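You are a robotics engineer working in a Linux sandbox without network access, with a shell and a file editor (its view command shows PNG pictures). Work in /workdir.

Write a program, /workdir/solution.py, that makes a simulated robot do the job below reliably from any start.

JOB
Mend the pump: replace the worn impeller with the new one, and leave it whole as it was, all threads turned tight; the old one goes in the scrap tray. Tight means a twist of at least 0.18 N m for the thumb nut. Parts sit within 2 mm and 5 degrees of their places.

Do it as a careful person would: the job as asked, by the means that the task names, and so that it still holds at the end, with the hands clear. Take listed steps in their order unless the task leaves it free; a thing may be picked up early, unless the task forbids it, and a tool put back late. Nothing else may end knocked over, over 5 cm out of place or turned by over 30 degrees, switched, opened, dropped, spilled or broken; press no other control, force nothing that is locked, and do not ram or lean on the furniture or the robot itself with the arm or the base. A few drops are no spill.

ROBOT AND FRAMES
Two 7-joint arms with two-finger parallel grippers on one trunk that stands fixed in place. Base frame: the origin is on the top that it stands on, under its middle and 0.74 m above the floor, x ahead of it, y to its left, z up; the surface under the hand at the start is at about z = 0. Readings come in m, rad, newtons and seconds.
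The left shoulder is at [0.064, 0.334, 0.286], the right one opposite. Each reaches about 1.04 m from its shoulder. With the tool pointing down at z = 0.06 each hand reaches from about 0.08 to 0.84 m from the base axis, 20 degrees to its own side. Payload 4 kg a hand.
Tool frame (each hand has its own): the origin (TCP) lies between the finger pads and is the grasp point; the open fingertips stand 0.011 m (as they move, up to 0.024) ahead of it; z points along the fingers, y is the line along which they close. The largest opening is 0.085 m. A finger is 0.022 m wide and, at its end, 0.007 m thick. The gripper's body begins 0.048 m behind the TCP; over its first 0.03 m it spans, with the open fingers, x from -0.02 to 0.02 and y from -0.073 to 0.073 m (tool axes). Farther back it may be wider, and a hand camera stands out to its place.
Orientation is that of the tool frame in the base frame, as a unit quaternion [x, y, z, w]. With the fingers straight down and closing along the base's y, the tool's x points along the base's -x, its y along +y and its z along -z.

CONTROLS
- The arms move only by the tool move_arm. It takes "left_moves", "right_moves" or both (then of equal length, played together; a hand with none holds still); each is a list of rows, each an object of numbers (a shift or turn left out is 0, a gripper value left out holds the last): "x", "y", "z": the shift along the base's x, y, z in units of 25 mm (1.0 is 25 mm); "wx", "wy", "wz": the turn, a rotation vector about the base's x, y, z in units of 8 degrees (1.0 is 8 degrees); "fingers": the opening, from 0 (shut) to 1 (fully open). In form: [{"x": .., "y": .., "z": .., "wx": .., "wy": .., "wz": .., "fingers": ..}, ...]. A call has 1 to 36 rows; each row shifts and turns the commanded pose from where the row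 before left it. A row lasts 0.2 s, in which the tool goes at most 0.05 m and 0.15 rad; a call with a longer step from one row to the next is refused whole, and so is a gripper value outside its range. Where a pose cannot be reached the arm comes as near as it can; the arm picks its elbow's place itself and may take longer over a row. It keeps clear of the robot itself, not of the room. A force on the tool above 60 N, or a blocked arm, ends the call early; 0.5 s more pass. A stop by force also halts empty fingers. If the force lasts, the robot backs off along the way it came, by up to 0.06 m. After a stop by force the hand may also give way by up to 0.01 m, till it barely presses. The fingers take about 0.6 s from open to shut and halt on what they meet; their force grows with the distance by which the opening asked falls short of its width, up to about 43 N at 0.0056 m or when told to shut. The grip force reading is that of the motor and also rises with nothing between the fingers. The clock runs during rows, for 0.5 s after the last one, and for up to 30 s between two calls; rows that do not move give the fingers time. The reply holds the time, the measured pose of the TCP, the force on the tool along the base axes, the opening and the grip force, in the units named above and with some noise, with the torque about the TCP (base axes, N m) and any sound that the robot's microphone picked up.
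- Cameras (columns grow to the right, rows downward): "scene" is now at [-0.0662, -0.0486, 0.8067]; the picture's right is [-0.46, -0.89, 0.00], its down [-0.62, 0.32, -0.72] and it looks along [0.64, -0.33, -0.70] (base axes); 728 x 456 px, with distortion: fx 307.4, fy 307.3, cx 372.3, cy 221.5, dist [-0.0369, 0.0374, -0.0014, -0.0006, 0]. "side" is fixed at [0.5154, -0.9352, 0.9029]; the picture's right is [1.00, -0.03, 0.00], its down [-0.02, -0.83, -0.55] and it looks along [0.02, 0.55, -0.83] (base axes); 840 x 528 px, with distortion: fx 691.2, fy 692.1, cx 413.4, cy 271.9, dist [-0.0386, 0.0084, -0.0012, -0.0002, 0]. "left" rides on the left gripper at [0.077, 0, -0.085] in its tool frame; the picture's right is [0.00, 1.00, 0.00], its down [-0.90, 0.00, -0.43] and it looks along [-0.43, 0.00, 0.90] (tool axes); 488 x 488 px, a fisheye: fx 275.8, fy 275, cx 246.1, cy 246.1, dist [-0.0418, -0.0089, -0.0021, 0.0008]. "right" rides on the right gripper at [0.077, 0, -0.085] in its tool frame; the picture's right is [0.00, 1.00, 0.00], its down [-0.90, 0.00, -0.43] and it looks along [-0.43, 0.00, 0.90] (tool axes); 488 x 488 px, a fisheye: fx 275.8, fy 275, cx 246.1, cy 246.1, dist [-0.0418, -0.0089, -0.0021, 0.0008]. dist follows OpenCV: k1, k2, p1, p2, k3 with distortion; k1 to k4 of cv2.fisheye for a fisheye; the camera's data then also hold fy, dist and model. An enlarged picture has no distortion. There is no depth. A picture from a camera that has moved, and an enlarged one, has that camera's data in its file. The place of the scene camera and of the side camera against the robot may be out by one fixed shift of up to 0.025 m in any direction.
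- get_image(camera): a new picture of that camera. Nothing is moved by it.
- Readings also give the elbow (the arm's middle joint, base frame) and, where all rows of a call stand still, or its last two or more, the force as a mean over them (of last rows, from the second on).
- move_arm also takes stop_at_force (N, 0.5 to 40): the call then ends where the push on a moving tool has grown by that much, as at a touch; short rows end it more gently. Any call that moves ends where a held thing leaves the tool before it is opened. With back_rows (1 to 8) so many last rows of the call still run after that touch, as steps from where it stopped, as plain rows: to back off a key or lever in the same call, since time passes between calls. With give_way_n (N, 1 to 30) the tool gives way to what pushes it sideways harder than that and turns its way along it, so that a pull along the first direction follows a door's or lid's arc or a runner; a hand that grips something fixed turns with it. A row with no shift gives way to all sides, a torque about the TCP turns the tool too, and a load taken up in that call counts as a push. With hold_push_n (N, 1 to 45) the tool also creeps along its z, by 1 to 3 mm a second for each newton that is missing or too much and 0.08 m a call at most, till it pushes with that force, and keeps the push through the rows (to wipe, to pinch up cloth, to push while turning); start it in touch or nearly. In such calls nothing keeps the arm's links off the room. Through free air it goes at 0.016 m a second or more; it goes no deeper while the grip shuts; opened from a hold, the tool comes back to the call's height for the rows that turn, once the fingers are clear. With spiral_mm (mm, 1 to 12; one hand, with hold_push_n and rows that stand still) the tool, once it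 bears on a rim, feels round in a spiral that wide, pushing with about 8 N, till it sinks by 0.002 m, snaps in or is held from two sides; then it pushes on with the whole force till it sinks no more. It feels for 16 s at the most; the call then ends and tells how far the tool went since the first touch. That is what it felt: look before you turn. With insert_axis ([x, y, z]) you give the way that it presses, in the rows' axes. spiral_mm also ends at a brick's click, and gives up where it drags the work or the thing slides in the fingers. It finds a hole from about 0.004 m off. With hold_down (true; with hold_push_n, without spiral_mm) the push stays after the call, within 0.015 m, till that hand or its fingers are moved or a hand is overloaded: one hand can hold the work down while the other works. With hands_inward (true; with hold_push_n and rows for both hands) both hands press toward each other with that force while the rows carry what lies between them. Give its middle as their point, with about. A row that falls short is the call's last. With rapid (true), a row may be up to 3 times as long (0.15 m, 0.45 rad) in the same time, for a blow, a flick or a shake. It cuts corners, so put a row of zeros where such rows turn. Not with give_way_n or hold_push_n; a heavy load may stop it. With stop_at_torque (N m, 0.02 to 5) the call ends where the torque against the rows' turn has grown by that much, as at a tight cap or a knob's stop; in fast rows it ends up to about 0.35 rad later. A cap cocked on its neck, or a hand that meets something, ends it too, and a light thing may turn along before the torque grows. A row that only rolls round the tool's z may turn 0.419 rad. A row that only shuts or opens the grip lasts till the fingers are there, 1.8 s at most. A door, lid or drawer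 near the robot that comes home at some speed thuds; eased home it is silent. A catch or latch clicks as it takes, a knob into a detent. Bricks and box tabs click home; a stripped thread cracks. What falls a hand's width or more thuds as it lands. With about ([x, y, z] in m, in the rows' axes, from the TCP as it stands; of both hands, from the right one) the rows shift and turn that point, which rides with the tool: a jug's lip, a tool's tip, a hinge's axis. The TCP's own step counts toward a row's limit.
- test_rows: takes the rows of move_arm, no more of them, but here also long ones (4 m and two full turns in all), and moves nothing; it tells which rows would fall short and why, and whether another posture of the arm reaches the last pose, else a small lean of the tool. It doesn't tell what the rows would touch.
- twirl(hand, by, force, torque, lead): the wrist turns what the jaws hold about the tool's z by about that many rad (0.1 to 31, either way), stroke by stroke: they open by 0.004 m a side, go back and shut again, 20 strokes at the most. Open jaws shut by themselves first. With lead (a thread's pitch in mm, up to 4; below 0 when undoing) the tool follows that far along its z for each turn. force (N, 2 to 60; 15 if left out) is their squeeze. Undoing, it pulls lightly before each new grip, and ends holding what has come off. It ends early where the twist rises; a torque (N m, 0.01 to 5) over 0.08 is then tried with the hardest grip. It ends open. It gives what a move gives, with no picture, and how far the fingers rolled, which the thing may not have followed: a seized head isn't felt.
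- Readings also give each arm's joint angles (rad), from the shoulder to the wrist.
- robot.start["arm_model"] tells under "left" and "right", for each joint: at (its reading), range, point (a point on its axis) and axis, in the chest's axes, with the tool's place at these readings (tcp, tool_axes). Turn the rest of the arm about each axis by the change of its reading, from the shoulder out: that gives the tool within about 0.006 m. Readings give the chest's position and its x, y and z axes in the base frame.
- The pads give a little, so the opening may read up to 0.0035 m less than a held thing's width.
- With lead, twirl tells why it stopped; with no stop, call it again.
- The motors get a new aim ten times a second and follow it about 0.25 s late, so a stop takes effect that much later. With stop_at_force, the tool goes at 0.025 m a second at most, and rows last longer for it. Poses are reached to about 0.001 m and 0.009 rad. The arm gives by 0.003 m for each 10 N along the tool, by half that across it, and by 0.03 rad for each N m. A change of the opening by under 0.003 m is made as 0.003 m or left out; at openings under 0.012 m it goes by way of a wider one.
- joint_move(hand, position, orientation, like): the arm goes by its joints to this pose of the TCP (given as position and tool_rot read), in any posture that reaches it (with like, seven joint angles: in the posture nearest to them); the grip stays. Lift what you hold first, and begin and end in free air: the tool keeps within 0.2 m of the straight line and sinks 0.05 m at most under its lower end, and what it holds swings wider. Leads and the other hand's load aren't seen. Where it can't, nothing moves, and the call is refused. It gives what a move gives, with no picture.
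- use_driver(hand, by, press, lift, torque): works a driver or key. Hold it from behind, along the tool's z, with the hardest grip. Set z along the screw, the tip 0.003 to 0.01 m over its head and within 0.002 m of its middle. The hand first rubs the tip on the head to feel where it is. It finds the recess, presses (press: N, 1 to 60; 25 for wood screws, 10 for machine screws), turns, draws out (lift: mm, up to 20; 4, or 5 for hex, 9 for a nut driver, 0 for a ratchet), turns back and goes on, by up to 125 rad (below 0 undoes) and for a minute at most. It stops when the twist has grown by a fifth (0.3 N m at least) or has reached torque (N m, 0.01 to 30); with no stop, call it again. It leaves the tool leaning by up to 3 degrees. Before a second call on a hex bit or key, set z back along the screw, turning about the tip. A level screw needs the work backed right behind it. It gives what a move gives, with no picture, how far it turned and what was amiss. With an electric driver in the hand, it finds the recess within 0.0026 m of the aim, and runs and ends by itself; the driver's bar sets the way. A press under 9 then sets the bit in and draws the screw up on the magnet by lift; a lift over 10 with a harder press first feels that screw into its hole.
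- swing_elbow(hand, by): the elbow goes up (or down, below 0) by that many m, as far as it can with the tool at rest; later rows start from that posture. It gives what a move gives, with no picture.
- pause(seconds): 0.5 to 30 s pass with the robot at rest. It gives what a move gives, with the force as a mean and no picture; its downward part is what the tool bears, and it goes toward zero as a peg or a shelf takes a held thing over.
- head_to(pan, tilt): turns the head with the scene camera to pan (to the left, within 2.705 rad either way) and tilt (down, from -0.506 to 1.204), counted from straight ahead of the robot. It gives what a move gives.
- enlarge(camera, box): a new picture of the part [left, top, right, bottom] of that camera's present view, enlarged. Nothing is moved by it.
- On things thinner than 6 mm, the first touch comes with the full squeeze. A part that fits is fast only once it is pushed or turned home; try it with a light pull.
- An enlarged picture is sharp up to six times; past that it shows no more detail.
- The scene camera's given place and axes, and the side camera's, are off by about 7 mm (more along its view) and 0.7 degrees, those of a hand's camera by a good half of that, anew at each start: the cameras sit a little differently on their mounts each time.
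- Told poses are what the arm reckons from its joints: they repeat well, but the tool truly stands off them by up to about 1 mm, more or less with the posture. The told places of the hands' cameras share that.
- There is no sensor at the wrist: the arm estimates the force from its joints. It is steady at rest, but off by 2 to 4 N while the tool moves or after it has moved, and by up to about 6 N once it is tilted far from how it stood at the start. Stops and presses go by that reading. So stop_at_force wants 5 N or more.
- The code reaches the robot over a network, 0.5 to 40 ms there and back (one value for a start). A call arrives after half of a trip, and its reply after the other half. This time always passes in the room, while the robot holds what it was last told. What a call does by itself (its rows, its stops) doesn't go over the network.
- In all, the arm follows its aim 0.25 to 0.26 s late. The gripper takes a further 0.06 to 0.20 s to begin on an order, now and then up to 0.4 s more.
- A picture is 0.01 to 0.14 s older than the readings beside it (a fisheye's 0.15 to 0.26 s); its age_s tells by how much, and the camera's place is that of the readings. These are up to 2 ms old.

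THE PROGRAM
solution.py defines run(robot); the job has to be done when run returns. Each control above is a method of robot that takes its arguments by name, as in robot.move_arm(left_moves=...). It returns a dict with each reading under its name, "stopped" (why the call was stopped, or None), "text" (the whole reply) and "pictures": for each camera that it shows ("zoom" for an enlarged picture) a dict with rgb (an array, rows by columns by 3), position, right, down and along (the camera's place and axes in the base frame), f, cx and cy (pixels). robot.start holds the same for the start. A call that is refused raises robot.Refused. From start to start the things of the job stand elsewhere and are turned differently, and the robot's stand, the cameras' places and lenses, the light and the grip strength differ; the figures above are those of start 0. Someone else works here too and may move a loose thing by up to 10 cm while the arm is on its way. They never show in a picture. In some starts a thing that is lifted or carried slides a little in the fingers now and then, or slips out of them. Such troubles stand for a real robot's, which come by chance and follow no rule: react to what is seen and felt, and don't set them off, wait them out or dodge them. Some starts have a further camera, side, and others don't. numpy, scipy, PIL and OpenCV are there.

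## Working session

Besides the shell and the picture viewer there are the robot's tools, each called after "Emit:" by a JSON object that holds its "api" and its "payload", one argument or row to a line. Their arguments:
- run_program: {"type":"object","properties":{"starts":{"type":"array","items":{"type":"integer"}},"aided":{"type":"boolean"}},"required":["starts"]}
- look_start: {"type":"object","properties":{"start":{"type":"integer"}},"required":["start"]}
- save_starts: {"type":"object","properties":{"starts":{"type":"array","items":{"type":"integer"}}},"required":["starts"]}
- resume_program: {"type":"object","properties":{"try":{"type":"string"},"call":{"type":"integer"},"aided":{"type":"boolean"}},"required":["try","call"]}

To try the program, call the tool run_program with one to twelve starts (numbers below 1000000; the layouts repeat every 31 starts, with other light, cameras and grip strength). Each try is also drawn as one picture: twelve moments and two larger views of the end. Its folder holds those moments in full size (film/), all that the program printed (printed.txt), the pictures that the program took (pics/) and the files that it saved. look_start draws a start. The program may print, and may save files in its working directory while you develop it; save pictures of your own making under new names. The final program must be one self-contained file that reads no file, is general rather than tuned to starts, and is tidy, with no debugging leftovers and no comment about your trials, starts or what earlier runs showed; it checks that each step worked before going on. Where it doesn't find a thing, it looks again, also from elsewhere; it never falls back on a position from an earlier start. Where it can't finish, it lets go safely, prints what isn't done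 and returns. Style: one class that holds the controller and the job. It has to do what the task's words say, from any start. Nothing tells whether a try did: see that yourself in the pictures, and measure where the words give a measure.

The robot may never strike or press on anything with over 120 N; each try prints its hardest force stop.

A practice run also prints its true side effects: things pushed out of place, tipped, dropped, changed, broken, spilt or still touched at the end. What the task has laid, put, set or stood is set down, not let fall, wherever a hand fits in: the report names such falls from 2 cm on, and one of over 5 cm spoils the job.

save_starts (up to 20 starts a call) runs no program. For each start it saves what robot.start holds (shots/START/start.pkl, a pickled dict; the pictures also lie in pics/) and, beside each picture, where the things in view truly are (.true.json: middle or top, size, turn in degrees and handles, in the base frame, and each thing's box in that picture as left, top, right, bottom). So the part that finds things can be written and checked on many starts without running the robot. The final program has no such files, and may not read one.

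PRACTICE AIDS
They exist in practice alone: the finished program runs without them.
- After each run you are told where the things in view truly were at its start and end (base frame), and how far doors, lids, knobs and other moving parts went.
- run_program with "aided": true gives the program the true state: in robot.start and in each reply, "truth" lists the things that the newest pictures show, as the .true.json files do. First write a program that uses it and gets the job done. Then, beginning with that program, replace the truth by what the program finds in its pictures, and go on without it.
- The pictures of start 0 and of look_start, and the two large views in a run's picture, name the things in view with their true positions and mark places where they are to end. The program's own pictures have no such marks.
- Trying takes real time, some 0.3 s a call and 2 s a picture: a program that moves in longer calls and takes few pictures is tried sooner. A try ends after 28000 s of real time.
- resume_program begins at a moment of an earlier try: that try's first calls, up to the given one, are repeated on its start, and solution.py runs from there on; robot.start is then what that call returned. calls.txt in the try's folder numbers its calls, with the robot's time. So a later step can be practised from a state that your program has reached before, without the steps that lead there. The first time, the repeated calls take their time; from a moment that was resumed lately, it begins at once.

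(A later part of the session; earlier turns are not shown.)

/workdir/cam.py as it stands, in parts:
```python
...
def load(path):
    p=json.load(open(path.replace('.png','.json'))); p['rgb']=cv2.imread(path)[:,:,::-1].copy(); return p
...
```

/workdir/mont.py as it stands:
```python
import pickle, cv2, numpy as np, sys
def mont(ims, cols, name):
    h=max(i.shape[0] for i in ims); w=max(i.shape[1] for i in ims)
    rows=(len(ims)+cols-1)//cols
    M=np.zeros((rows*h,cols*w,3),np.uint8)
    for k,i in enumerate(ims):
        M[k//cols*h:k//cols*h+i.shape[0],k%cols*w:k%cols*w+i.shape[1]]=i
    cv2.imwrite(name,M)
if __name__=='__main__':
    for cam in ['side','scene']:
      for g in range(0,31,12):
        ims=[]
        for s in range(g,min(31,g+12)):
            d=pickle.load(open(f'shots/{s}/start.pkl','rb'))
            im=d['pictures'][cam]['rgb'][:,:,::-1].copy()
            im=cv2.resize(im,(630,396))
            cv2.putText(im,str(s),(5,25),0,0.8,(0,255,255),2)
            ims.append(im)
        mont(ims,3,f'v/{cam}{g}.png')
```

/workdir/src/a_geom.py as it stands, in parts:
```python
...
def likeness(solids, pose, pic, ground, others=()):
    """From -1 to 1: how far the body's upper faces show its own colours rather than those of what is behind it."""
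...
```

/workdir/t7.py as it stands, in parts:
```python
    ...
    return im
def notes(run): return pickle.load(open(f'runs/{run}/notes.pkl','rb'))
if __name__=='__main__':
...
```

```bash
cd /workdir; cat dev.py | head -20; cat > t9.py <<'E'
from dev import *
import sys
from collections import defaultdict
out=defaultdict(list)
for run in sys.argv[1:]:
    for n in pickle.load(open(f'{run}/notes.pkl','rb')):
        if n['name']=='pump': continue
        pic=dict(n['pic'],rgb=n['pic']['rgb'].astype(np.float32))
        l=likeness(n['solids'],n['best'][0],pic,n['ground'],n['others'])
        out[n['name'].replace('first ','').replace('second ','')].append((round(float(l),2),round(float(n['best'][1]),2),run[-7:],n['n']))
for k,v in out.items(): print(k,len(v),sorted(v)[:14])
E
python3 t9.py runs/026_start{10,13,7,2}
```

```text
import sys,json,pickle,glob,time
for f in sorted(glob.glob('/workdir/src/[a-c]_*.py')): exec(compile(open(f).read(),f,'exec'))
from mont import mont
def loadpng(path):
    p=json.load(open(path.replace('.png','.json'))); p['rgb']=cv2.imread(path)[:,:,::-1].copy(); return p
TABLE=np.array([110,132,152.])
def overlay(pic,bodies,scale=2,others=()):
    im=cv2.resize(pic['rgb'][:,:,::-1].astype(np.uint8),None,fx=scale,fy=scale,interpolation=cv2.INTER_CUBIC)
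    for i,(s,p) in enumerate(bodies):
        pts,px,ac,step=outline(pic,s,p,[b for j,b in enumerate(bodies) if j!=i]+list(others),TABLE)
        for q,st in zip(px,step):
            cv2.circle(im,tuple(np.round(((q+.5)*scale-.5)*8).astype(int)),8,(0,255,0) if norm(st)>.25 else (255,0,255),-1,cv2.LINE_AA,3)
    return im
def silhouette(pic,bodies,im=None,gamma=.6):
    h,w=pic['rgb'].shape[:2]
    px=np.indices((w,h)).T.reshape(-1,2).astype(float)
    d,c,n,o=cast(pic['pose'][:3,3],rays_of(pic,px),bodies)
    m=(o>=0).reshape(h,w).astype(np.uint8)
    if im is None: im=(255*(pic['rgb'][:,:,::-1]/255)**gamma).astype(np.uint8).copy()
    im[(cv2.dilate(m,np.ones((3,3)))-m)>0]=(0,255,255)
nut 53 [(-1.0, 0.0, 'start10', 376), (0.91, 0.91, '_start7', 642), (0.91, 0.93, '_start7', 618), (0.92, 0.91, '_start7', 636), (0.92, 0.93, '_start7', 624), (0.92, 0.94, 'start10', 607), (0.92, 0.94, 'start10', 625), (0.93, 0.91, 'start10', 631), (0.93, 0.92, '_start7', 501), (0.93, 0.93, 'start10', 613), (0.93, 0.95, 'start13', 483), (0.93, 0.95, 'start13', 587), (0.94, 0.87, '_start7', 605), (0.94, 0.94, 'start13', 634)]
housing 21 [(0.82, 0.81, 'start13', 380), (0.86, 0.79, '_start7', 275), (0.93, 0.71, 'start13', 372), (0.93, 0.73, '_start7', 372), (0.93, 0.76, 'start10', 260), (0.93, 0.79, 'start13', 277), (0.93, 0.84, '_start7', 380), (0.94, 0.72, 'start10', 350), (0.95, 0.84, '_start2', 273), (0.95, 0.89, 'start13', 261), (0.96, 0.87, '_start2', 257), (0.97, 0.84, '_start7', 259), (0.97, 0.84, 'start10', 244), (0.98, 0.85, 'start10', 358)]
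worn impeller 85 [(-0.99, 0.0, '_start2', 390), (0.79, 0.32, '_start2', 618), (0.8, 0.3, '_start2', 465), (0.83, 0.0, '_start2', 402), (0.95, 0.2, '_start2', 467), (0.95, 0.33, '_start2', 579), (0.95, 0.36, '_start2', 670), (0.95, 0.79, '_start7', 308), (0.96, 0.37, '_start2', 577), (0.96, 0.68, 'start13', 310), (0.96, 0.7, 'start10', 293), (0.96, 0.77, '_start7', 313), (0.97, 0.3, '_start2', 425), (0.97, 0.34, '_start2', 519)]
tray 16 [(0.97, 0.13, '_start2', 375), (0.98, 0.12, '_start2', 317), (0.99, 0.15, '_start2', 346), (0.99, 0.21, '_start2', 302), (0.99, 0.21, '_start2', 360), (0.99, 0.75, '_start7', 311), (0.99, 0.78, '_start7', 306), (1.0, 0.15, '_start2', 309), (1.0, 0.15, '_start2', 367), (1.0, 0.16, '_start2', 338), (1.0, 0.21, '_start2', 331), (1.0, 0.72, '_start2', 325), (1.0, 0.74, '_start2', 383), (1.0, 0.75, '_start2', 354)]
new impeller 9 [(0.94, 0.9, 'start13', 335), (0.96, 0.9, '_start7', 338), (0.97, 0.86, 'start10', 318), (1.0, 0.97, 'start10', 306), (1.0, 0.98, '_start7', 353), (1.0, 0.98, 'start13', 323), (1.0, 0.98, 'start13', 353), (1.0, 0.99, '_start7', 326), (1.0, 0.99, 'start10', 331)]
```

Emit:
{"api": "run_program", "payload": {
  "starts": [2,0,1,3,4,5,6,8,9,11,12,14],
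  "aided": true
}}

```text
start 2: the program ran to its end; ended at 822 s after 607 calls; force stops 0; side effects: none; picture: runs/027_start2/film.png
truly, at the start (base frame, m): pump gasket middle [0.524, 0.523, 0.074], turned 45.0 degrees; pump housing middle [0.512, 0.534, 0.107], turned 45.0 degrees; new impeller middle [0.412, 0.385, 0.013], turned -32.0 degrees; thumb nut middle [0.498, 0.478, 0.116], turned 45.0 degrees; thumb nut middle [0.568, 0.549, 0.116], turned 45.0 degrees; scrap tray top [0.652, 0.659, 0.004], turned 37.0 degrees; pump leaflet middle [0.288, 0.644, 0.133], turned 49.0 degrees; scrap tray middle [0.652, 0.659, 0.013], turned 37.0 degrees
truly, at the end (base frame, m): pump gasket middle [0.524, 0.523, 0.074], turned 45.0 degrees; pump housing middle [0.512, 0.534, 0.107], turned 45.0 degrees; new impeller middle [0.524, 0.523, 0.093], turned -32.0 degrees; thumb nut middle [0.498, 0.478, 0.116], turned 21.0 degrees; thumb nut middle [0.568, 0.549, 0.116], turned 25.0 degrees; worn impeller middle [0.63, 0.652, 0.017], turned 46.0 degrees; scrap tray top [0.652, 0.659, 0.004], turned 37.0 degrees; scrap tray middle [0.652, 0.659, 0.013], turned 37.0 degrees; pump leaflet middle [0.288, 0.644, 0.133], turned 49.0 degrees
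#32 ELBOW; #133 ELBOW; #136 ELBOW; #236 ELBOW; #467 ELBOW; #470 ELBOW; #574 ELBOW

start 0: the program ran to its end; ended at 835 s after 610 calls; force stops 0; side effects: none; picture: runs/027_start0/film.png
truly, at the start (base frame, m): pump gasket middle [0.523, -0.453, 0.074], turned -45.0 degrees; pump housing middle [0.534, -0.442, 0.107], turned -45.0 degrees; new impeller middle [0.598, -0.39, 0.013], turned 108.0 degrees; thumb nut middle [0.478, -0.427, 0.116], turned -45.0 degrees; thumb nut middle [0.549, -0.498, 0.116], turned -45.0 degrees; scrap tray top [0.692, -0.515, 0.004], turned -46.0 degrees; scrap tray middle [0.692, -0.515, 0.013], turned -46.0 degrees; pump leaflet middle [0.777, -0.359, 0.133], turned -45.0 degrees
truly, at the end (base frame, m): pump gasket middle [0.523, -0.453, 0.074], turned -45.0 degrees; pump housing middle [0.534, -0.442, 0.107], turned -45.0 degrees; new impeller middle [0.523, -0.453, 0.093], turned 105.0 degrees; thumb nut middle [0.478, -0.427, 0.116], turned -66.0 degrees; thumb nut middle [0.549, -0.498, 0.116], turned 106.0 degrees; worn impeller middle [0.673, -0.505, 0.017], turned -52.0 degrees; scrap tray top [0.692, -0.515, 0.004], turned -46.0 degrees; scrap tray middle [0.692, -0.515, 0.013], turned -46.0 degrees; pump leaflet middle [0.777, -0.359, 0.133], turned -45.0 degrees
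#32 ELBOW; #35 ELBOW; #244 ELBOW; #306 ELBOW; #578 ELBOW

start 1: the program ran to its end; ended at 837 s after 601 calls; force stops 0; side effects: none; picture: runs/027_start1/film.png
truly, at the start (base frame, m): pump gasket middle [0.523, -0.453, 0.074], turned -45.0 degrees; pump housing middle [0.534, -0.442, 0.107], turned -45.0 degrees; new impeller middle [0.363, -0.352, 0.013], turned -104.0 degrees; thumb nut middle [0.478, -0.427, 0.116], turned -45.0 degrees; thumb nut middle [0.549, -0.498, 0.116], turned -45.0 degrees; scrap tray top [0.656, -0.584, 0.004], turned -77.0 degrees; pump leaflet middle [0.641, -0.218, 0.133], turned -49.0 degrees
truly, at the end (base frame, m): pump gasket middle [0.522, -0.453, 0.074], turned -45.0 degrees; pump housing middle [0.534, -0.442, 0.107], turned -45.0 degrees; new impeller middle [0.523, -0.453, 0.093], turned -104.0 degrees; thumb nut middle [0.478, -0.427, 0.116], turned -66.0 degrees; thumb nut middle [0.549, -0.498, 0.116], turned -61.0 degrees; worn impeller middle [0.642, -0.569, 0.017], turned -46.0 degrees; scrap tray top [0.656, -0.584, 0.004], turned -77.0 degrees; scrap tray middle [0.656, -0.584, 0.013], turned -77.0 degrees; pump leaflet middle [0.641, -0.218, 0.133], turned -49.0 degrees
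#32 ELBOW; #35 ELBOW; #135 ELBOW; #138 ELBOW; #238 ELBOW; #241 ELBOW; #568 ELBOW

start 3: the program ran to its end; ended at 867 s after 626 calls; force stops 0; side effects: none; picture: runs/027_start3/film.png
truly, at the start (base frame, m): pump gasket middle [0.523, -0.453, 0.074], turned -45.0 degrees; pump housing middle [0.534, -0.442, 0.107], turned -45.0 degrees; new impeller middle [0.398, -0.325, 0.013], turned -112.0 degrees; thumb nut middle [0.478, -0.427, 0.116], turned -45.0 degrees; thumb nut middle [0.549, -0.498, 0.116], turned -45.0 degrees; scrap tray top [0.63, -0.612, 0.004], turned -55.0 degrees; pump leaflet middle [0.656, -0.201, 0.133], turned -33.0 degrees
truly, at the end (base frame, m): pump gasket middle [0.523, -0.453, 0.074], turned -45.0 degrees; pump housing middle [0.534, -0.442, 0.107], turned -45.0 degrees; new impeller middle [0.523, -0.453, 0.093], turned -112.0 degrees; thumb nut middle [0.478, -0.427, 0.116], turned 104.0 degrees; thumb nut middle [0.549, -0.498, 0.116], turned 110.0 degrees; worn impeller middle [0.609, -0.598, 0.017], turned -45.0 degrees; scrap tray top [0.63, -0.612, 0.004], turned -55.0 degrees; scrap tray middle [0.63, -0.612, 0.013], turned -55.0 degrees; pump leaflet middle [0.656, -0.201, 0.133], turned -33.0 degrees
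#32 ELBOW; #35 ELBOW; #252 ELBOW; #499 NOT ON second nut; #594 ELBOW

start 4: the program ran to its end; ended at 869 s after 611 calls; force stops 0; side effects: none; picture: runs/027_start4/film.png
truly, at the start (base frame, m): pump gasket middle [0.558, -0.489, 0.074], turned -45.0 degrees; pump housing middle [0.569, -0.477, 0.107], turned -45.0 degrees; new impeller middle [0.501, -0.319, 0.013], turned 19.0 degrees; thumb nut middle [0.513, -0.462, 0.116], turned -45.0 degrees; thumb nut middle [0.584, -0.533, 0.116], turned -45.0 degrees; scrap tray top [0.658, -0.633, 0.004], turned -43.0 degrees; scrap tray middle [0.658, -0.633, 0.013], turned -43.0 degrees
truly, at the end (base frame, m): pump gasket middle [0.558, -0.489, 0.074], turned -45.0 degrees; pump housing middle [0.569, -0.477, 0.107], turned -45.0 degrees; new impeller middle [0.558, -0.489, 0.093], turned 19.0 degrees; thumb nut middle [0.513, -0.462, 0.116], turned -64.0 degrees; thumb nut middle [0.584, -0.533, 0.116], turned -64.0 degrees; worn impeller middle [0.637, -0.625, 0.017], turned -46.0 degrees; scrap tray top [0.658, -0.633, 0.004], turned -43.0 degrees; scrap tray middle [0.658, -0.633, 0.013], turned -43.0 degrees; pump leaflet middle [0.759, -0.26, 0.133], turned -37.0 degrees
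#32 ELBOW; #35 ELBOW; #236 ELBOW; #239 ELBOW; #482 NOT ON second nut; #575 ELBOW; #596 ELBOW

start 5: the program ran to its end; ended at 859 s after 629 calls; force stops 0; side effects: none; picture: runs/027_start5/film.png
truly, at the start (base frame, m): pump gasket middle [0.558, -0.418, 0.074], turned -45.0 degrees; pump housing middle [0.569, -0.406, 0.107], turned -45.0 degrees; new impeller middle [0.426, -0.441, 0.013], turned -117.0 degrees; thumb nut middle [0.513, -0.392, 0.116], turned -45.0 degrees; thumb nut middle [0.584, -0.462, 0.116], turned -45.0 degrees; scrap tray top [0.67, -0.534, 0.004], turned 73.0 degrees; scrap tray middle [0.67, -0.534, 0.013], turned 73.0 degrees; pump leaflet middle [0.772, -0.328, 0.133], turned -48.0 degrees
truly, at the end (base frame, m): pump gasket middle [0.558, -0.418, 0.074], turned -45.0 degrees; pump housing middle [0.569, -0.407, 0.107], turned -45.0 degrees; new impeller middle [0.558, -0.418, 0.093], turned -118.0 degrees; thumb nut middle [0.513, -0.392, 0.116], turned 106.0 degrees; thumb nut middle [0.584, -0.462, 0.116], turned -78.0 degrees; worn impeller middle [0.667, -0.512, 0.017], turned -46.0 degrees; scrap tray top [0.67, -0.534, 0.004], turned 73.0 degrees; scrap tray middle [0.67, -0.534, 0.013], turned 73.0 degrees; pump leaflet middle [0.772, -0.328, 0.133], turned -48.0 degrees
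#32 ELBOW; #35 ELBOW; #260 ELBOW; #263 ELBOW; #597 ELBOW

start 6: the program ran to its end; ended at 839 s after 613 calls; force stops 0; side effects: none; picture: runs/027_start6/film.png
truly, at the start (base frame, m): pump gasket middle [0.558, -0.418, 0.074], turned -45.0 degrees; pump housing middle [0.569, -0.406, 0.107], turned -45.0 degrees; new impeller middle [0.651, -0.296, 0.013], turned 25.0 degrees; thumb nut middle [0.513, -0.392, 0.116], turned -45.0 degrees; thumb nut middle [0.584, -0.462, 0.116], turned -45.0 degrees; scrap tray top [0.706, -0.51, 0.004], turned -42.0 degrees; scrap tray middle [0.706, -0.51, 0.013], turned -42.0 degrees
truly, at the end (base frame, m): pump gasket middle [0.558, -0.418, 0.074], turned -45.0 degrees; pump housing middle [0.569, -0.406, 0.107], turned -45.0 degrees; new impeller middle [0.558, -0.418, 0.093], turned 26.0 degrees; thumb nut middle [0.513, -0.392, 0.116], turned -27.0 degrees; thumb nut middle [0.584, -0.462, 0.116], turned -64.0 degrees; worn impeller middle [0.687, -0.498, 0.017], turned -46.0 degrees; scrap tray top [0.706, -0.51, 0.004], turned -42.0 degrees; scrap tray middle [0.706, -0.51, 0.013], turned -42.0 degrees; pump leaflet middle [0.769, -0.194, 0.133], turned -41.0 degrees
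#32 ELBOW; #35 ELBOW; #236 ELBOW; #239 ELBOW; #485 NOT ON second nut; #580 ELBOW

start 8: the program ran to its end; ended at 848 s after 619 calls; force stops 0; side effects: none; picture: runs/027_start8/film.png
truly, at the start (base frame, m): pump gasket middle [0.558, -0.418, 0.074], turned -45.0 degrees; pump housing middle [0.569, -0.406, 0.107], turned -45.0 degrees; new impeller middle [0.536, -0.585, 0.013], turned -92.0 degrees; thumb nut middle [0.513, -0.392, 0.116], turned -45.0 degrees; thumb nut middle [0.584, -0.462, 0.116], turned -45.0 degrees; scrap tray top [0.74, -0.573, 0.004], turned -21.0 degrees; pump leaflet middle [0.767, -0.252, 0.133], turned -61.0 degrees
truly, at the end (base frame, m): pump gasket middle [0.558, -0.418, 0.074], turned -45.0 degrees; pump housing middle [0.569, -0.407, 0.107], turned -45.0 degrees; new impeller middle [0.558, -0.418, 0.093], turned -61.0 degrees; thumb nut middle [0.513, -0.392, 0.116], turned 102.0 degrees; thumb nut middle [0.584, -0.462, 0.116], turned 93.0 degrees; worn impeller middle [0.722, -0.561, 0.017], turned -45.0 degrees; scrap tray top [0.74, -0.573, 0.004], turned -21.0 degrees; scrap tray middle [0.74, -0.573, 0.013], turned -21.0 degrees; pump leaflet middle [0.767, -0.252, 0.133], turned -61.0 degrees
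#32 ELBOW; #35 ELBOW; #252 ELBOW; #587 ELBOW

start 9: the program ran to its end; ended at 858 s after 612 calls; force stops 0; side effects: none; picture: runs/027_start9/film.png
truly, at the start (base frame, m): pump gasket middle [0.523, -0.453, 0.074], turned -45.0 degrees; pump housing middle [0.534, -0.442, 0.107], turned -45.0 degrees; new impeller middle [0.426, -0.345, 0.013], turned 101.0 degrees; thumb nut middle [0.478, -0.427, 0.116], turned -45.0 degrees; thumb nut middle [0.549, -0.498, 0.116], turned -45.0 degrees; scrap tray top [0.693, -0.58, 0.004], turned -62.0 degrees
truly, at the end (base frame, m): pump gasket middle [0.523, -0.453, 0.074], turned -45.0 degrees; pump housing middle [0.534, -0.442, 0.107], turned -45.0 degrees; new impeller middle [0.523, -0.453, 0.093], turned 101.0 degrees; thumb nut middle [0.478, -0.427, 0.116], turned 105.0 degrees; thumb nut middle [0.549, -0.498, 0.116], turned 107.0 degrees; worn impeller middle [0.676, -0.566, 0.017], turned -45.0 degrees; scrap tray top [0.693, -0.58, 0.004], turned -62.0 degrees; scrap tray middle [0.693, -0.58, 0.013], turned -62.0 degrees; pump leaflet middle [0.751, -0.244, 0.133], turned -50.0 degrees
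#32 ELBOW; #35 ELBOW; #252 ELBOW; #580 ELBOW

start 11: the program ran to its end; ended at 910 s after 655 calls; force stops 0; side effects: none; picture: runs/027_start11/film.png
truly, at the start (base frame, m): pump gasket middle [0.523, -0.453, 0.074], turned -45.0 degrees; pump housing middle [0.534, -0.442, 0.107], turned -45.0 degrees; new impeller middle [0.381, -0.293, 0.013], turned 89.0 degrees; thumb nut middle [0.478, -0.427, 0.116], turned -45.0 degrees; thumb nut middle [0.549, -0.498, 0.116], turned -45.0 degrees; scrap tray top [0.662, -0.626, 0.004], turned -39.0 degrees; pump leaflet middle [0.68, -0.246, 0.133], turned -50.0 degrees
truly, at the end (base frame, m): pump gasket middle [0.523, -0.453, 0.074], turned -45.0 degrees; pump housing middle [0.534, -0.442, 0.107], turned -45.0 degrees; new impeller middle [0.523, -0.453, 0.093], turned 89.0 degrees; thumb nut middle [0.478, -0.427, 0.116], turned -66.0 degrees; thumb nut middle [0.549, -0.498, 0.116], turned -66.0 degrees; worn impeller middle [0.64, -0.616, 0.017], turned -46.0 degrees; scrap tray top [0.662, -0.627, 0.004], turned -39.0 degrees; scrap tray middle [0.662, -0.627, 0.013], turned -39.0 degrees; pump leaflet middle [0.68, -0.246, 0.133], turned -50.0 degrees
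#32 ELBOW; #35 ELBOW; #135 ELBOW; #138 ELBOW; #318 NOT ON new impeller; #345 LEANING housing; #527 NOT ON second nut; #622 ELBOW

start 12: the program ran to its end; ended at 873 s after 626 calls; force stops 0; side effects: none; picture: runs/027_start12/film.png
truly, at the start (base frame, m): pump gasket middle [0.558, -0.418, 0.074], turned -45.0 degrees; pump housing middle [0.569, -0.406, 0.107], turned -45.0 degrees; new impeller middle [0.533, -0.564, 0.013], turned -157.0 degrees; thumb nut middle [0.513, -0.392, 0.116], turned -45.0 degrees; thumb nut middle [0.584, -0.462, 0.116], turned -45.0 degrees; scrap tray top [0.687, -0.546, 0.004], turned -53.0 degrees; pump leaflet middle [0.746, -0.247, 0.133], turned -55.0 degrees
truly, at the end (base frame, m): pump gasket middle [0.558, -0.418, 0.074], turned -45.0 degrees; pump housing middle [0.569, -0.407, 0.107], turned -45.0 degrees; new impeller middle [0.558, -0.418, 0.093], turned -157.0 degrees; thumb nut middle [0.513, -0.392, 0.116], turned 109.0 degrees; thumb nut middle [0.584, -0.462, 0.116], turned 117.0 degrees; worn impeller middle [0.665, -0.536, 0.017], turned -45.0 degrees; scrap tray top [0.687, -0.546, 0.004], turned -53.0 degrees; scrap tray middle [0.687, -0.546, 0.013], turned -53.0 degrees; pump leaflet middle [0.746, -0.247, 0.133], turned -55.0 degrees
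#32 ELBOW; #35 ELBOW; #496 NOT ON second nut; #590 ELBOW; #593 ELBOW

start 14: the program ran to its end; ended at 888 s after 647 calls; force stops 0; side effects: none; picture: runs/027_start14/film.png
truly, at the start (base frame, m): pump gasket middle [0.523, -0.453, 0.074], turned -45.0 degrees; pump housing middle [0.534, -0.442, 0.107], turned -45.0 degrees; new impeller middle [0.466, -0.276, 0.013], turned 162.0 degrees; thumb nut middle [0.478, -0.427, 0.116], turned -45.0 degrees; thumb nut middle [0.549, -0.498, 0.116], turned -45.0 degrees; scrap tray top [0.689, -0.562, 0.004], turned -72.0 degrees
truly, at the end (base frame, m): pump gasket middle [0.523, -0.453, 0.074], turned -45.0 degrees; pump housing middle [0.534, -0.441, 0.107], turned -45.0 degrees; new impeller middle [0.523, -0.453, 0.093], turned 163.0 degrees; thumb nut middle [0.478, -0.427, 0.116], turned 109.0 degrees; thumb nut middle [0.549, -0.498, 0.116], turned -40.0 degrees; worn impeller middle [0.677, -0.546, 0.017], turned -47.0 degrees; scrap tray top [0.689, -0.562, 0.004], turned -72.0 degrees; scrap tray middle [0.689, -0.562, 0.013], turned -72.0 degrees; pump leaflet middle [0.772, -0.343, 0.133], turned -51.0 degrees
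#32 ELBOW; #35 ELBOW; #244 ELBOW; #345 LEANING housing; #520 NOT ON second nut; #615 ELBOW
```

```bash
cd /workdir; for s in 3 4 6 11 12 14; do echo "-- $s"; grep -B5 -A5 "NOT ON" runs/027_start$s/log.txt | grep -v "light\|press"| cut -c1-170; done | head -90; for s in 11 14; do grep -B8 -A12 "LEANING" runs/027_start$s/log.txt | cut -c1-190; done
```

```text
-- 3
 679.0 #494 seat [[ 50.3 -13.7 109. ] tilt 0.0 yaw -0.0] 0.76 | [ 544.1 -500.7  160. ] yaw 45 F [ 0.1  1.5 -0.1] w 25.6 j7 -1.431 el [ 0.36 -0.27  0.57] 
 680.3 #496 held second nut [-2.1, -0.58, 24.84] -> [-2.72, 0.04, 24.86] [0.28, 0.18] 0.94 | [ 544.  -500.7  159.9] yaw 45 F [ 0.2  1.4 -0.1] w 25.6 j7 -1.431 el [ 0.36 -
 681.5 #497 before [-2.38, -1.06, 12.27] | [ 544.  -501.4  152.2] yaw 45 F [ 0.7  2.2 -0.6] w 25.6 j7 -1.431 el [ 0.37 -0.27  0.57] 
 683.1 #498 touch [-1.48, -1.16, 6.87] | [ 544.9 -501.5  146.8] yaw 45 F [0.4 2.5 0.4] w 25.6 j7 -1.428 el [ 0.37 -0.27  0.57] stopped in row 6 (right hand): the force on
 684.4 #499 touch [-1.38, -1.16, 6.87] | [ 545.  -501.5  146.8] yaw 45 F [0.6 2.6 0.4] w 25.6 j7 -1.429 el [ 0.37 -0.27  0.57] stopped in row 4 (right hand): the force on
 684.4 #499 NOT ON second nut | [ 545.  -501.5  146.8] yaw 45 F [0.6 2.6 0.4] w 25.6 j7 -1.429 el [ 0.37 -0.27  0.57] stopped in row 4 (right hand): the force on the tool
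 686.8 #503 seat [[ 50.  -13.8 109. ] tilt 0.0 yaw -0.0] 0.74 | [ 545.2 -500.3  159.6] yaw 45 F [ 0.7  0.9 -1.6] w 25.6 j7 -1.436 el [ 0.36 -0.27  0.57] 
 688.1 #505 held second nut [-2.72, 0.04, 24.86] -> [-2.59, 0.19, 25.01] [0.3, 0.21] 0.96 | [ 545.2 -500.3  159.6] yaw 45 F [ 0.6  0.9 -1.6] w 25.6 j7 -1.436 el [ 0.36 -0
 689.3 #506 before [-0.75, -0.07, 12.03] | [ 545.5 -500.3  152.1] yaw 45 F [0.9 0.8 0.5] w 25.6 j7 -1.431 el [ 0.36 -0.27  0.57] 
 691.5 #507 touch [0.85, 0.93, -0.37] | [ 547.1 -499.3  139.7] yaw 45 F [2.5 3.4 0.3] w 25.6 j7 -1.424 el [ 0.37 -0.27  0.56] stopped in row 8 (right hand): the force on 
-- 4
 682.1 #477 seat [[ 50.1 -14.  109. ] tilt 0.0 yaw -0.1] 0.8 | [ 579.7 -536.2  159.9] yaw 45 F [ 0.1  0.8 -2.4] w 25.3 j7 -1.391 el [ 0.4  -0.29  0.53] 
 683.3 #479 held second nut [-1.86, -0.29, 24.78] -> [-1.86, -0.01, 25.29] [-0.09, 0.11] 0.96 | [ 579.7 -536.2  159.9] yaw 45 F [ 0.4  1.  -2. ] w 25.3 j7 -1.391 el [ 0.4
 684.5 #480 before [-1.65, -0.9, 12.25] | [ 579.8 -536.7  152.6] yaw 45 F [ 2.5 -0.6 -1.5] w 25.3 j7 -1.388 el [ 0.41 -0.28  0.52] 
 686.1 #481 touch [-1.15, -1.0, 6.95] | [ 580.3 -536.8  147.3] yaw 45 F [ 2. -1. -1.] w 25.3 j7 -1.379 el [ 0.4  -0.29  0.52] stopped in row 6 (right hand): the force on 
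 687.4 #482 touch [-1.15, -1.0, 6.95] | [ 580.3 -536.8  147.3] yaw 45 F [ 0.7  0.  -0.5] w 25.3 j7 -1.379 el [ 0.4  -0.29  0.52] stopped in row 3 (right hand): the force 
 687.4 #482 NOT ON second nut | [ 580.3 -536.8  147.3] yaw 45 F [ 0.7  0.  -0.5] w 25.3 j7 -1.379 el [ 0.4  -0.29  0.52] stopped in row 3 (right hand): the force on the t
 689.9 #486 seat [[ 50.  -13.8 109. ] tilt 0.0 yaw -0.0] 0.8 | [ 581.4 -535.1  160.3] yaw 45 F [ 0.9 -0.3 -1.7] w 25.3 j7 -1.398 el [ 0.4  -0.28  0.53] 
 691.1 #488 held second nut [-1.86, -0.01, 25.29] -> [-2.04, 0.02, 25.02] [0.04, 0.04] 0.94 | [ 581.4 -535.1  160.3] yaw 45 F [ 1.2 -0.3 -1.6] w 25.3 j7 -1.398 el [ 0.4  
 692.3 #489 before [-0.86, 0.16, 11.71] | [ 580.6 -535.6  151.8] yaw 45 F [ 1.7 -0.7 -1.9] w 25.3 j7 -1.391 el [ 0.4  -0.28  0.52] 
 694.6 #490 touch [0.84, 0.76, 0.51] | [ 582.3 -535.   140.6] yaw 45 F [ 1.6 -2.7 -0.8] w 25.3 j7 -1.386 el [ 0.41 -0.28  0.52] stopped in row 9 (right hand): the force o
-- 6
 656.8 #480 seat [[ 49.7 -14.1 109. ] tilt 0.0 yaw 0.0] 0.83 | [ 579.8 -465.2  161.6] yaw 45 F [1.  0.9 0.2] w 25.5 j7 -1.543 el [ 0.37 -0.24  0.55] 
 658.0 #482 held second nut [-2.29, -0.59, 25.35] -> [-2.35, -0.07, 25.54] [0.52, 0.0] 0.93 | [ 579.8 -465.2  161.5] yaw 45 F [1.3 1.1 0.3] w 25.5 j7 -1.543 el [ 0.37 -0.
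 659.2 #483 before [-1.56, -0.88, 12.59] | [ 580.2 -465.4  153.2] yaw 45 F [0.5 1.6 0.7] w 25.5 j7 -1.538 el [ 0.38 -0.24  0.55] 
 661.0 #484 touch [-1.66, -1.18, 6.69] | [ 580.1 -465.7  147.3] yaw 45 F [1.9 1.  0.5] w 25.5 j7 -1.534 el [ 0.38 -0.24  0.55] stopped in row 6 (right hand): the force on
 662.2 #485 touch [-0.86, -1.18, 6.69] | [ 580.9 -465.7  147.3] yaw 45 F [1.8 1.9 1.2] w 25.5 j7 -1.536 el [ 0.38 -0.24  0.55] stopped in row 3 (right hand): the force on
 662.2 #485 NOT ON second nut | [ 580.9 -465.7  147.3] yaw 45 F [1.8 1.9 1.2] w 25.5 j7 -1.536 el [ 0.38 -0.24  0.55] stopped in row 3 (right hand): the force on the tool
 664.6 #489 seat [[ 49.5 -14.  109. ] tilt 0.0 yaw 0.0] 0.84 | [ 581.4 -464.5  160.4] yaw 45 F [ 1.2  1.5 -0.5] w 25.5 j7 -1.543 el [ 0.37 -0.25  0.55] 
 665.8 #491 held second nut [-2.35, -0.07, 25.54] -> [-2.52, 0.42, 25.52] [0.58, -0.11] 0.95 | [ 581.5 -464.6  160.5] yaw 45 F [ 1.4  1.5 -0.5] w 25.5 j7 -1.543 el [ 0.37
 667.0 #492 before [-0.57, 0.17, 12.11] | [ 581.4 -464.6  152.7] yaw 45 F [1.4 0.9 0.2] w 25.5 j7 -1.538 el [ 0.37 -0.25  0.55] 
 669.3 #493 touch [0.73, 0.77, -0.19] | [ 582.7 -464.   140.4] yaw 45 F [3.5 2.3 2.2] w 25.5 j7 -1.531 el [ 0.38 -0.24  0.55] stopped in row 9 (right hand): the force on 
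-- 11
 435.5 #313 seat [[-0.1  0.7 80. ] tilt 0.0 yaw -0.1] 0.76 | [ 518.9 -453.5  144.8] yaw 45 F [ 0.3 -1.1 -1.3] w 14.0 j7 -1.511 el [ 0.33 -0.24  0.59] 
 436.7 #315 held new impeller [-1.45, -0.44, 39.26] -> [-1.82, 0.13, 39.16] [1.53, -0.11] 0.87 | [ 518.9 -453.6  144.8] yaw 45 F [ 0.2 -1.2 -1.2] w 14.0 j7 -1.511 el [ 0.
 437.7 #316 before [-1.37, -0.58, 16.11] | [ 520.6 -453.1  136.3] yaw 45 F [-0.5 -1.2 -1.1] w 14.0 j7 -1.518 el [ 0.34 -0.24  0.59] 
 439.6 #317 touch [-0.27, 0.02, 7.11] | [ 521.7 -452.5  127.3] yaw 45 F [ 2.6  0.  -1.2] w 14.0 j7 -1.503 el [ 0.34 -0.24  0.59] stopped in row 7 (right hand): the force 
 440.9 #318 touch [-0.07, 0.02, 4.01] | [ 521.9 -452.5  124.2] yaw 45 F [ 1.7 -0.3 -0.1] w 14.0 j7 -1.508 el [ 0.34 -0.24  0.58] stopped in row 4 (right hand): the force 
 440.9 #318 NOT ON new impeller | [ 521.9 -452.5  124.2] yaw 45 F [ 1.7 -0.3 -0.1] w 14.0 j7 -1.508 el [ 0.34 -0.24  0.58] stopped in row 4 (right hand): the force on the
 444.3 #322 seat [[-0.1  0.6 80. ] tilt 0.0 yaw -0.1] 0.79 | [ 521.3 -453.3  145.5] yaw 45 F [-0.7 -0.8 -0.9] w 14.0 j7 -1.532 el [ 0.33 -0.24  0.59] 
 445.5 #324 held new impeller [-1.82, 0.13, 39.16] -> [-1.81, 0.41, 38.87] [2.69, -0.72] 0.86 | [ 521.3 -453.3  145.5] yaw 45 F [-0.6 -0.8 -0.9] w 14.0 j7 -1.532 el [ 0.3
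 446.6 #325 before [-1.13, -0.37, 16.99] | [ 521.2 -452.3  136.9] yaw 45 F [-0.6 -0.3 -0.6] w 14.0 j7 -1.534 el [ 0.34 -0.23  0.59] 
 449.6 #326 touch [-0.23, -0.17, 0.59] | [ 522.1 -452.1  120.5] yaw 45 F [-0.4 -1.3  0.8] w 14.0 j7 -1.527 el [ 0.34 -0.23  0.58] stopped in row 12 (right hand): the forc
--
 710.4 #522 seat [[ 49.7 -14.6 109. ] tilt 0.0 yaw 0.0] 0.71 | [ 546.  -500.3  161. ] yaw 45 F [-0.4  1.1 -0.2] w 25.6 j7 -2.335 el [ 0.27 -0.5   0.61] 
 711.6 #524 held second nut [-1.56, 0.76, 25.62] -> [-2.06, 0.4, 26.64] [-0.0, 0.21] 0.9 | [ 546.  -500.3  161. ] yaw 45 F [-0.3  1.3 -0.2] w 25.6 j7 -2.335 el [ 0.27 -0.
 713.5 #525 before [-0.67, -1.17, 12.71] | [ 545.3 -500.8  154.4] yaw 45 F [-0.5  0.5 -0.2] w 25.6 j7 -2.339 el [ 0.27 -0.5   0.61] 
 715.4 #526 touch [-0.47, -0.87, 5.41] | [ 545.5 -500.5  147.1] yaw 45 F [-0.6  0.7  0.3] w 25.6 j7 -2.346 el [ 0.27 -0.5   0.61] stopped in row 7 (right hand): the force
 716.6 #527 touch [-0.27, -0.87, 5.41] | [ 545.7 -500.5  147.1] yaw 45 F [-0.5  0.7  0.3] w 25.6 j7 -2.347 el [ 0.27 -0.5   0.61] stopped in row 3 (right hand): the force
 716.6 #527 NOT ON second nut | [ 545.7 -500.5  147.1] yaw 45 F [-0.5  0.7  0.3] w 25.6 j7 -2.347 el [ 0.27 -0.5   0.61] stopped in row 3 (right hand): the force on the t
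 719.0 #531 seat [[ 49.7 -14.2 109. ] tilt 0.0 yaw 0.1] 0.73 | [ 546.2 -499.1  161.5] yaw 45 F [ 0.  -0.2 -0.8] w 25.6 j7 -2.339 el [ 0.27 -0.5   0.61] 
 720.2 #533 held second nut [-2.06, 0.4, 26.64] -> [-1.87, 0.25, 25.86] [0.07, 0.26] 0.91 | [ 546.2 -499.1  161.5] yaw 45 F [ 0.1 -0.1 -0.8] w 25.6 j7 -2.339 el [ 0.27 -0
 721.4 #534 before [-0.24, 0.71, 11.4] | [ 546.  -498.4  152.3] yaw 45 F [-0.1 -0.1  0.1] w 25.6 j7 -2.342 el [ 0.27 -0.5   0.61] 
 723.8 #535 touch [0.26, 1.01, -0.9] | [ 546.5 -498.1  140. ] yaw 45 F [1.4 2.  0.2] w 25.6 j7 -2.354 el [ 0.27 -0.51  0.6 ] stopped in row 9 (right hand): the force on t
-- 12
 674.9 #491 seat [[ 49.2 -15.  109. ] tilt 0.0 yaw 0.1] 0.73 | [ 581.4 -465.5  160.4] yaw 45 F [-0.6 -0.2  1.3] w 25.7 j7 -1.597 el [ 0.36 -0.27  0.57] 
 676.2 #493 held second nut [-1.82, -0.47, 24.82] -> [-1.97, -0.48, 25.69] [0.03, 0.16] 0.96 | [ 581.4 -465.5  160.4] yaw 45 F [-0.5  0.   1.3] w 25.7 j7 -1.597 el [ 0.36
 677.4 #494 before [-1.71, 0.07, 11.86] | [ 580.  -465.3  152.6] yaw 45 F [0.6 0.2 0.5] w 25.7 j7 -1.59 el [ 0.36 -0.27  0.57] 
 679.1 #495 touch [-0.51, 0.07, 5.46] | [ 581.2 -465.3  146.2] yaw 45 F [-0.3 -0.6  1.8] w 25.7 j7 -1.587 el [ 0.37 -0.27  0.57] stopped in row 6 (right hand): the force 
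 680.4 #496 touch [-0.61, 0.27, 5.36] | [ 581.1 -465.1  146.1] yaw 45 F [ 2.  -0.3  0.5] w 25.7 j7 -1.587 el [ 0.36 -0.27  0.57] stopped in row 4 (right hand): the force 
 680.4 #496 NOT ON second nut | [ 581.1 -465.1  146.1] yaw 45 F [ 2.  -0.3  0.5] w 25.7 j7 -1.587 el [ 0.36 -0.27  0.57] stopped in row 4 (right hand): the force on the t
 683.7 #500 seat [[ 49.2 -14.7 109. ] tilt 0.0 yaw 0.2] 0.72 | [ 581.9 -465.9  160.7] yaw 45 F [-0.2 -1.1  1. ] w 25.7 j7 -1.611 el [ 0.36 -0.27  0.57] 
 684.9 #502 held second nut [-1.97, -0.48, 25.69] -> [-2.4, -0.37, 25.32] [0.06, 0.08] 0.96 | [ 581.9 -465.9  160.7] yaw 45 F [-0.4 -0.8  1. ] w 25.7 j7 -1.611 el [ 0.36 
 686.1 #503 before [-0.48, -0.69, 12.23] | [ 581.2 -466.2  152.6] yaw 45 F [ 0.3 -0.1  0.7] w 25.7 j7 -1.602 el [ 0.37 -0.27  0.57] 
 688.1 #504 touch [0.52, 0.71, 4.13] | [ 582.2 -464.8  144.5] yaw 45 F [ 1.6  2.3 -0.2] w 25.7 j7 -1.592 el [ 0.37 -0.27  0.57] stopped in row 7 (right hand): the force o
 689.5 #505 touch [0.52, 0.51, 1.73] | [ 582.2 -465.   142.1] yaw 45 F [2.2 1.9 0.5] w 25.7 j7 -1.585 el [ 0.37 -0.27  0.57] stopped in row 4 (right hand): the force on t
-- 14
 695.0 #515 seat [[ 50.1 -14.1 109. ] tilt 0.0 yaw -0.1] 0.73 | [ 546.7 -500.4  160.1] yaw 45 F [ 0.4 -2.3  3.1] w 25.2 j7 -2.325 el [ 0.27 -0.5   0.61] 
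 696.2 #517 held second nut [-1.22, -0.07, 24.8] -> [-1.06, 0.13, 25.17] [0.07, -0.21] 0.94 | [ 546.7 -500.4  160.1] yaw 45 F [ 0.5 -2.2  3.2] w 25.2 j7 -2.325 el [ 0.27 
 697.4 #518 before [-0.56, -0.75, 11.68] | [ 547.  -500.1  151.9] yaw 45 F [ 0.8 -1.4  1.3] w 25.2 j7 -2.332 el [ 0.27 -0.5   0.61] 
 699.2 #519 touch [-0.56, -0.25, 5.48] | [ 547.  -499.6  145.7] yaw 45 F [-0.6 -1.5  2.5] w 25.2 j7 -2.339 el [ 0.27 -0.5   0.61] stopped in row 6 (right hand): the force
 700.3 #520 touch [-0.46, -0.25, 5.38] | [ 547.1 -499.6  145.6] yaw 45 F [ 0.7 -1.8  1.5] w 25.2 j7 -2.34 el [ 0.27 -0.5   0.61] stopped in row 3 (right hand): the force 
 700.3 #520 NOT ON second nut | [ 547.1 -499.6  145.6] yaw 45 F [ 0.7 -1.8  1.5] w 25.2 j7 -2.34 el [ 0.27 -0.5   0.61] stopped in row 3 (right hand): the force on the to
 702.8 #524 seat [[ 50.  -13.9 109. ] tilt 0.0 yaw -0.1] 0.74 | [ 546.9 -499.6  159.5] yaw 45 F [-0.2 -0.9  1.8] w 25.2 j7 -2.342 el [ 0.27 -0.5   0.61] 
 704.0 #526 held second nut [-1.06, 0.13, 25.17] -> [-1.32, 0.11, 25.31] [0.07, -0.22] 0.92 | [ 546.9 -499.6  159.6] yaw 45 F [-0.2 -0.8  1.8] w 25.2 j7 -2.342 el [ 0.27 
 705.1 #527 before [-0.34, -0.46, 11.44] | [ 547.1 -499.7  151.8] yaw 45 F [-0.3 -0.4  0.6] w 25.2 j7 -2.349 el [ 0.27 -0.5   0.61] 
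 707.1 #528 touch [0.06, 1.04, 1.24] | [ 547.5 -498.2  141.6] yaw 45 F [1.4 1.8 0.4] w 25.2 j7 -2.361 el [ 0.27 -0.5   0.61] stopped in row 7 (right hand): the force on t
 452.4 #330 press | [ 522.2 -452.2  119.5] yaw 45 F [-1.3  0.3 13.2] w 14.0 j7 -1.522 el [ 0.34 -0.24  0.58] 
 453.1 #331    . | [ 522.1 -452.   118.6] yaw 45 F [-3.5  1.5 17.7] w 14.0 j7 -1.518 el [ 0.35 -0.24  0.58] heard: snap 
 453.1 #331 press | [ 522.1 -452.   118.6] yaw 45 F [-3.5  1.5 17.7] w 14.0 j7 -1.518 el [ 0.35 -0.24  0.58] heard: snap 
 457.4 #336 seated new impeller [[-0.2  0.5 79.5] tilt 0.5 yaw 43.6] 0.99 | [ 521.4 -451.7  161.1] yaw 45 F [ 0.4  1.5 -0.2] w 25.6 j7 -1.567 el [ 0.33 -0.24  0.6 ] 
=== STEP 5 call 337
 458.9 #337 grasp housing 0 43.94 | [ 521.5 -451.7  161.2] yaw 45 F [ 0.6  1.5 -0.2] w 25.6 j7 -1.567 el [ 0.33 -0.24  0.6 ] 
 466.0 #343 sight housing [[-204.8 -113.6   -0.8] tilt 0.1 yaw -0.1] 0.73 [0.73] | [ 295.6 -389.3  212.3] yaw 45 F [ 0.4 -0.4 -1.2] w 85.1 j7 -1.77 el [ 0.08 -0.25  0.7 ] 
 466.0 #344 test [-50.7, 0.0] every row is in reach | [ 295.6 -389.3  212.3] yaw 45 F [ 0.4 -0.4 -1.2] w 85.1 j7 -1.77 el [ 0.08 -0.25  0.7 ] 
 466.0 #345 LEANING housing 0.03 0.0 | [ 295.6 -389.3  212.3] yaw 45 F [ 0.4 -0.4 -1.2] w 85.1 j7 -1.77 el [ 0.08 -0.25  0.7 ] 
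 478.6 #352 grip housing | [ 295.8 -390.3   61.1] yaw -51 F [-0.8  0.6  0.3] w 27.5 j7 1.993 el [ 0.21 -0.42  0.67] 
 479.5 #354 test [-44.76, -0.0] every row is in reach | [ 295.8 -389.9   81.5] yaw -51 F [ 0.4 -0.8 -1.9] w 27.5 j7 2.065 el [ 0.18 -0.42  0.68] 
 481.8 #358 held housing [0.59, 1.46, 61.87] -> [0.81, 0.8, 61.71] [-0.31, -0.32] 0.76 | [ 296.1 -390.1  151. ] yaw -45 F [ 0.4  0.4 -0.4] w 27.5 j7 2.487 el [ 0.1  -0.37  0.7 ] 
 483.0 #360 under 426 17 | [ 296.1 -390.1  151. ] yaw -45 F [ 0.5  0.2 -0.3] w 27.5 j7 2.487 el [ 0.1  -0.37  0.7 ] 
 483.0 #361 test [-44.76, -0.31] every row is in reach | [ 296.1 -390.1  151. ] yaw -45 F [ 0.5  0.2 -0.3] w 27.5 j7 2.487 el [ 0.1  -0.37  0.7 ] 
 488.5 #367 held housing [0.81, 0.8, 61.71] -> [1.02, 0.58, 61.87] [-0.24, -0.35] 0.74 | [ 344.7 -450.5  151.4] yaw -45 F [-0.1 -0.3 -1.4] w 27.5 j7 2.47 el [ 0.13 -0.43  0.69] 
 489.7 #369 under 408 0 | [ 344.7 -450.5  151.4] yaw -45 F [-0.1 -0.2 -1.5] w 27.5 j7 2.47 el [ 0.13 -0.43  0.69] 
 494.2 #371 touch [-1.43, -0.45, -0.82] | [ 345.  -449.6   61.1] yaw -45 F [-1.  -0.5  0.3] w 27.5 j7 2.183 el [ 0.21 -0.47  0.65] stopped in row 13 (right hand): the force on the tool chang
 497.2 #375 sight housing [[-128.6 -122.6   -0.4] tilt 0.1 yaw 5.8] 0.81 [0.81] | [ 345.2 -449.7  105.7] yaw -45 F [ 0.3  0.1 -0.5] w 38.9 j7 2.295 el [ 0.16 -0.46  0.67] 
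 497.2 #375 grasp housing 0 33.6 | [ 345.2 -449.7  105.7] yaw -45 F [ 0.3  0.1 -0.5] w 38.9 j7 2.295 el [ 0.16 -0.46  0.67] 
 507.2 #382 sight housing [[-128.1 -122.4   -0.8] tilt 0.1 yaw 6.5] 0.83 [0.83] | [ 344.7 -448.7  104.8] yaw 51 F [ 0.4 -0.5  1.5] w 41.6 j7 -1.974 el [ 0.18 -0.41  0.68] 
 512.1 #386 grip housing | [ 344.8 -450.    58.8] yaw 51 F [-0.1  0.4  1.1] w 28.1 j7 -2.241 el [ 0.22 -0.46  0.66] 
 444.4 #330 press | [ 523.4 -453.5  119.9] yaw 45 F [-4.8  1.9 23.2] w 13.9 j7 -1.442 el [ 0.36 -0.23  0.57] 
 445.1 #331    . | [ 522.9 -453.7  118.9] yaw 45 F [-6.7  1.7 26.8] w 13.9 j7 -1.44 el [ 0.36 -0.23  0.57] heard: snap 
 445.1 #331 press | [ 522.9 -453.7  118.9] yaw 45 F [-6.7  1.7 26.8] w 13.9 j7 -1.44 el [ 0.36 -0.23  0.57] heard: snap 
 448.8 #336 seated new impeller [[-0.2 -0.3 79.2] tilt 0.5 yaw 27.5] 0.94 | [ 522.4 -453.   161.9] yaw 45 F [ 0.5 -1.1  1.4] w 25.2 j7 -1.491 el [ 0.34 -0.23  0.59] 
=== STEP 5 call 337
 450.2 #337 grasp housing 0 56.0 | [ 522.4 -453.   161.9] yaw 45 F [ 0.5 -1.1  1.4] w 25.2 j7 -1.491 el [ 0.34 -0.23  0.59] 
 456.0 #343 sight housing [[-212.2 -104.1   -1.1] tilt 0.2 yaw -0.0] 0.69 [0.69, 0.66, 0.38, 0.38, 0.41, 0.36, 0.68] | [ 298.7 -376.6  213.3] yaw 45 F [-1.5 -0.1  0.9] w 85.3 j7 -1.651 el [ 
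 456.0 #344 test [-45.37, 0.0] every row is in reach | [ 298.7 -376.6  213.3] yaw 45 F [-1.5 -0.1  0.9] w 85.3 j7 -1.651 el [ 0.09 -0.21  0.69] 
 456.0 #345 LEANING housing 0.03 0.0 | [ 298.7 -376.6  213.3] yaw 45 F [-1.5 -0.1  0.9] w 85.3 j7 -1.651 el [ 0.09 -0.21  0.69] 
 470.1 #352 grip housing | [ 299.5 -377.    61. ] yaw -46 F [ 1.9 -0.6  1.5] w 27.9 j7 1.976 el [ 0.21 -0.42  0.67] 
 471.0 #354 test [-45.03, -0.02] every row is in reach | [ 299.6 -377.4   81.8] yaw -46 F [-0.9  0.3  0. ] w 27.9 j7 2.059 el [ 0.18 -0.42  0.68] 
 475.8 #360 held housing [0.6, 0.07, 62.05] -> [0.69, 0.78, 62.16] [-0.38, -0.19] 0.74 | [ 310.9 -366.1  152.3] yaw -45 F [-0.2  0.2 -0.5] w 27.9 j7 2.33 el [ 0.11 -0.38  0.7 ] 
 476.9 #362 under 433 0 | [ 310.9 -366.1  152.3] yaw -45 F [-0.2  0.3 -0.3] w 27.9 j7 2.33 el [ 0.11 -0.38  0.7 ] 
 481.4 #364 touch [-0.51, -0.05, -1.12] | [ 310.1 -365.8   61.1] yaw -45 F [-0.2 -1.4  1.6] w 27.9 j7 1.838 el [ 0.22 -0.42  0.67] stopped in row 13 (right hand): the force on the tool chang
 484.6 #368 sight housing [[-212.1  -88.5   -0.6] tilt 0.0 yaw -0.6] 0.73 [0.73] | [ 310.  -365.4  106. ] yaw -45 F [ 0.5 -1.7  0.4] w 38.8 j7 2.03 el [ 0.16 -0.42  0.69] 
 484.6 #368 grasp housing 0 71.16 | [ 310.  -365.4  106. ] yaw -45 F [ 0.5 -1.7  0.4] w 38.8 j7 2.03 el [ 0.16 -0.42  0.69] 
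 495.0 #375 sight housing [[-212.6  -88.6   -0.9] tilt 0.1 yaw 0.4] 0.8 [0.8] | [ 310.6 -365.6  104.8] yaw 44 F [-0.7  0.   2.8] w 42.2 j7 -2.468 el [ 0.16 -0.39  0.69] 
 499.4 #379 grip housing | [ 309.9 -365.    59.1] yaw 44 F [ 1.  -0.2  2.3] w 27.9 j7 -2.601 el [ 0.22 -0.39  0.67] 
 506.8 #385 seat [[-0.5  0.2 75. ] tilt 0.0 yaw -0.1] 0.67 | [ 523.4 -452.4  195.7] yaw 44 F [-0.9  0.2  0.5] w 27.9 j7 -2.335 el [ 0.24 -0.45  0.65] 
 508.0 #387 held housing [0.62, -0.21, 60.0] -> [0.87, -0.13, 60.25] [-0.71, 0.09] 0.73 | [ 523.4 -452.4  195.6] yaw 44 F [-0.8  0.2  0.5] w 27.9 j7 -2.335 el [ 0.24 -0.45  0.65] 
 508.8 #388 before [0.81, -0.36, 51.79] | [ 523.5 -452.9  187.1] yaw 44 F [-0.6 -0.4  2.2] w 27.9 j7 -2.342 el [ 0.24 -0.45  0.65] 
```

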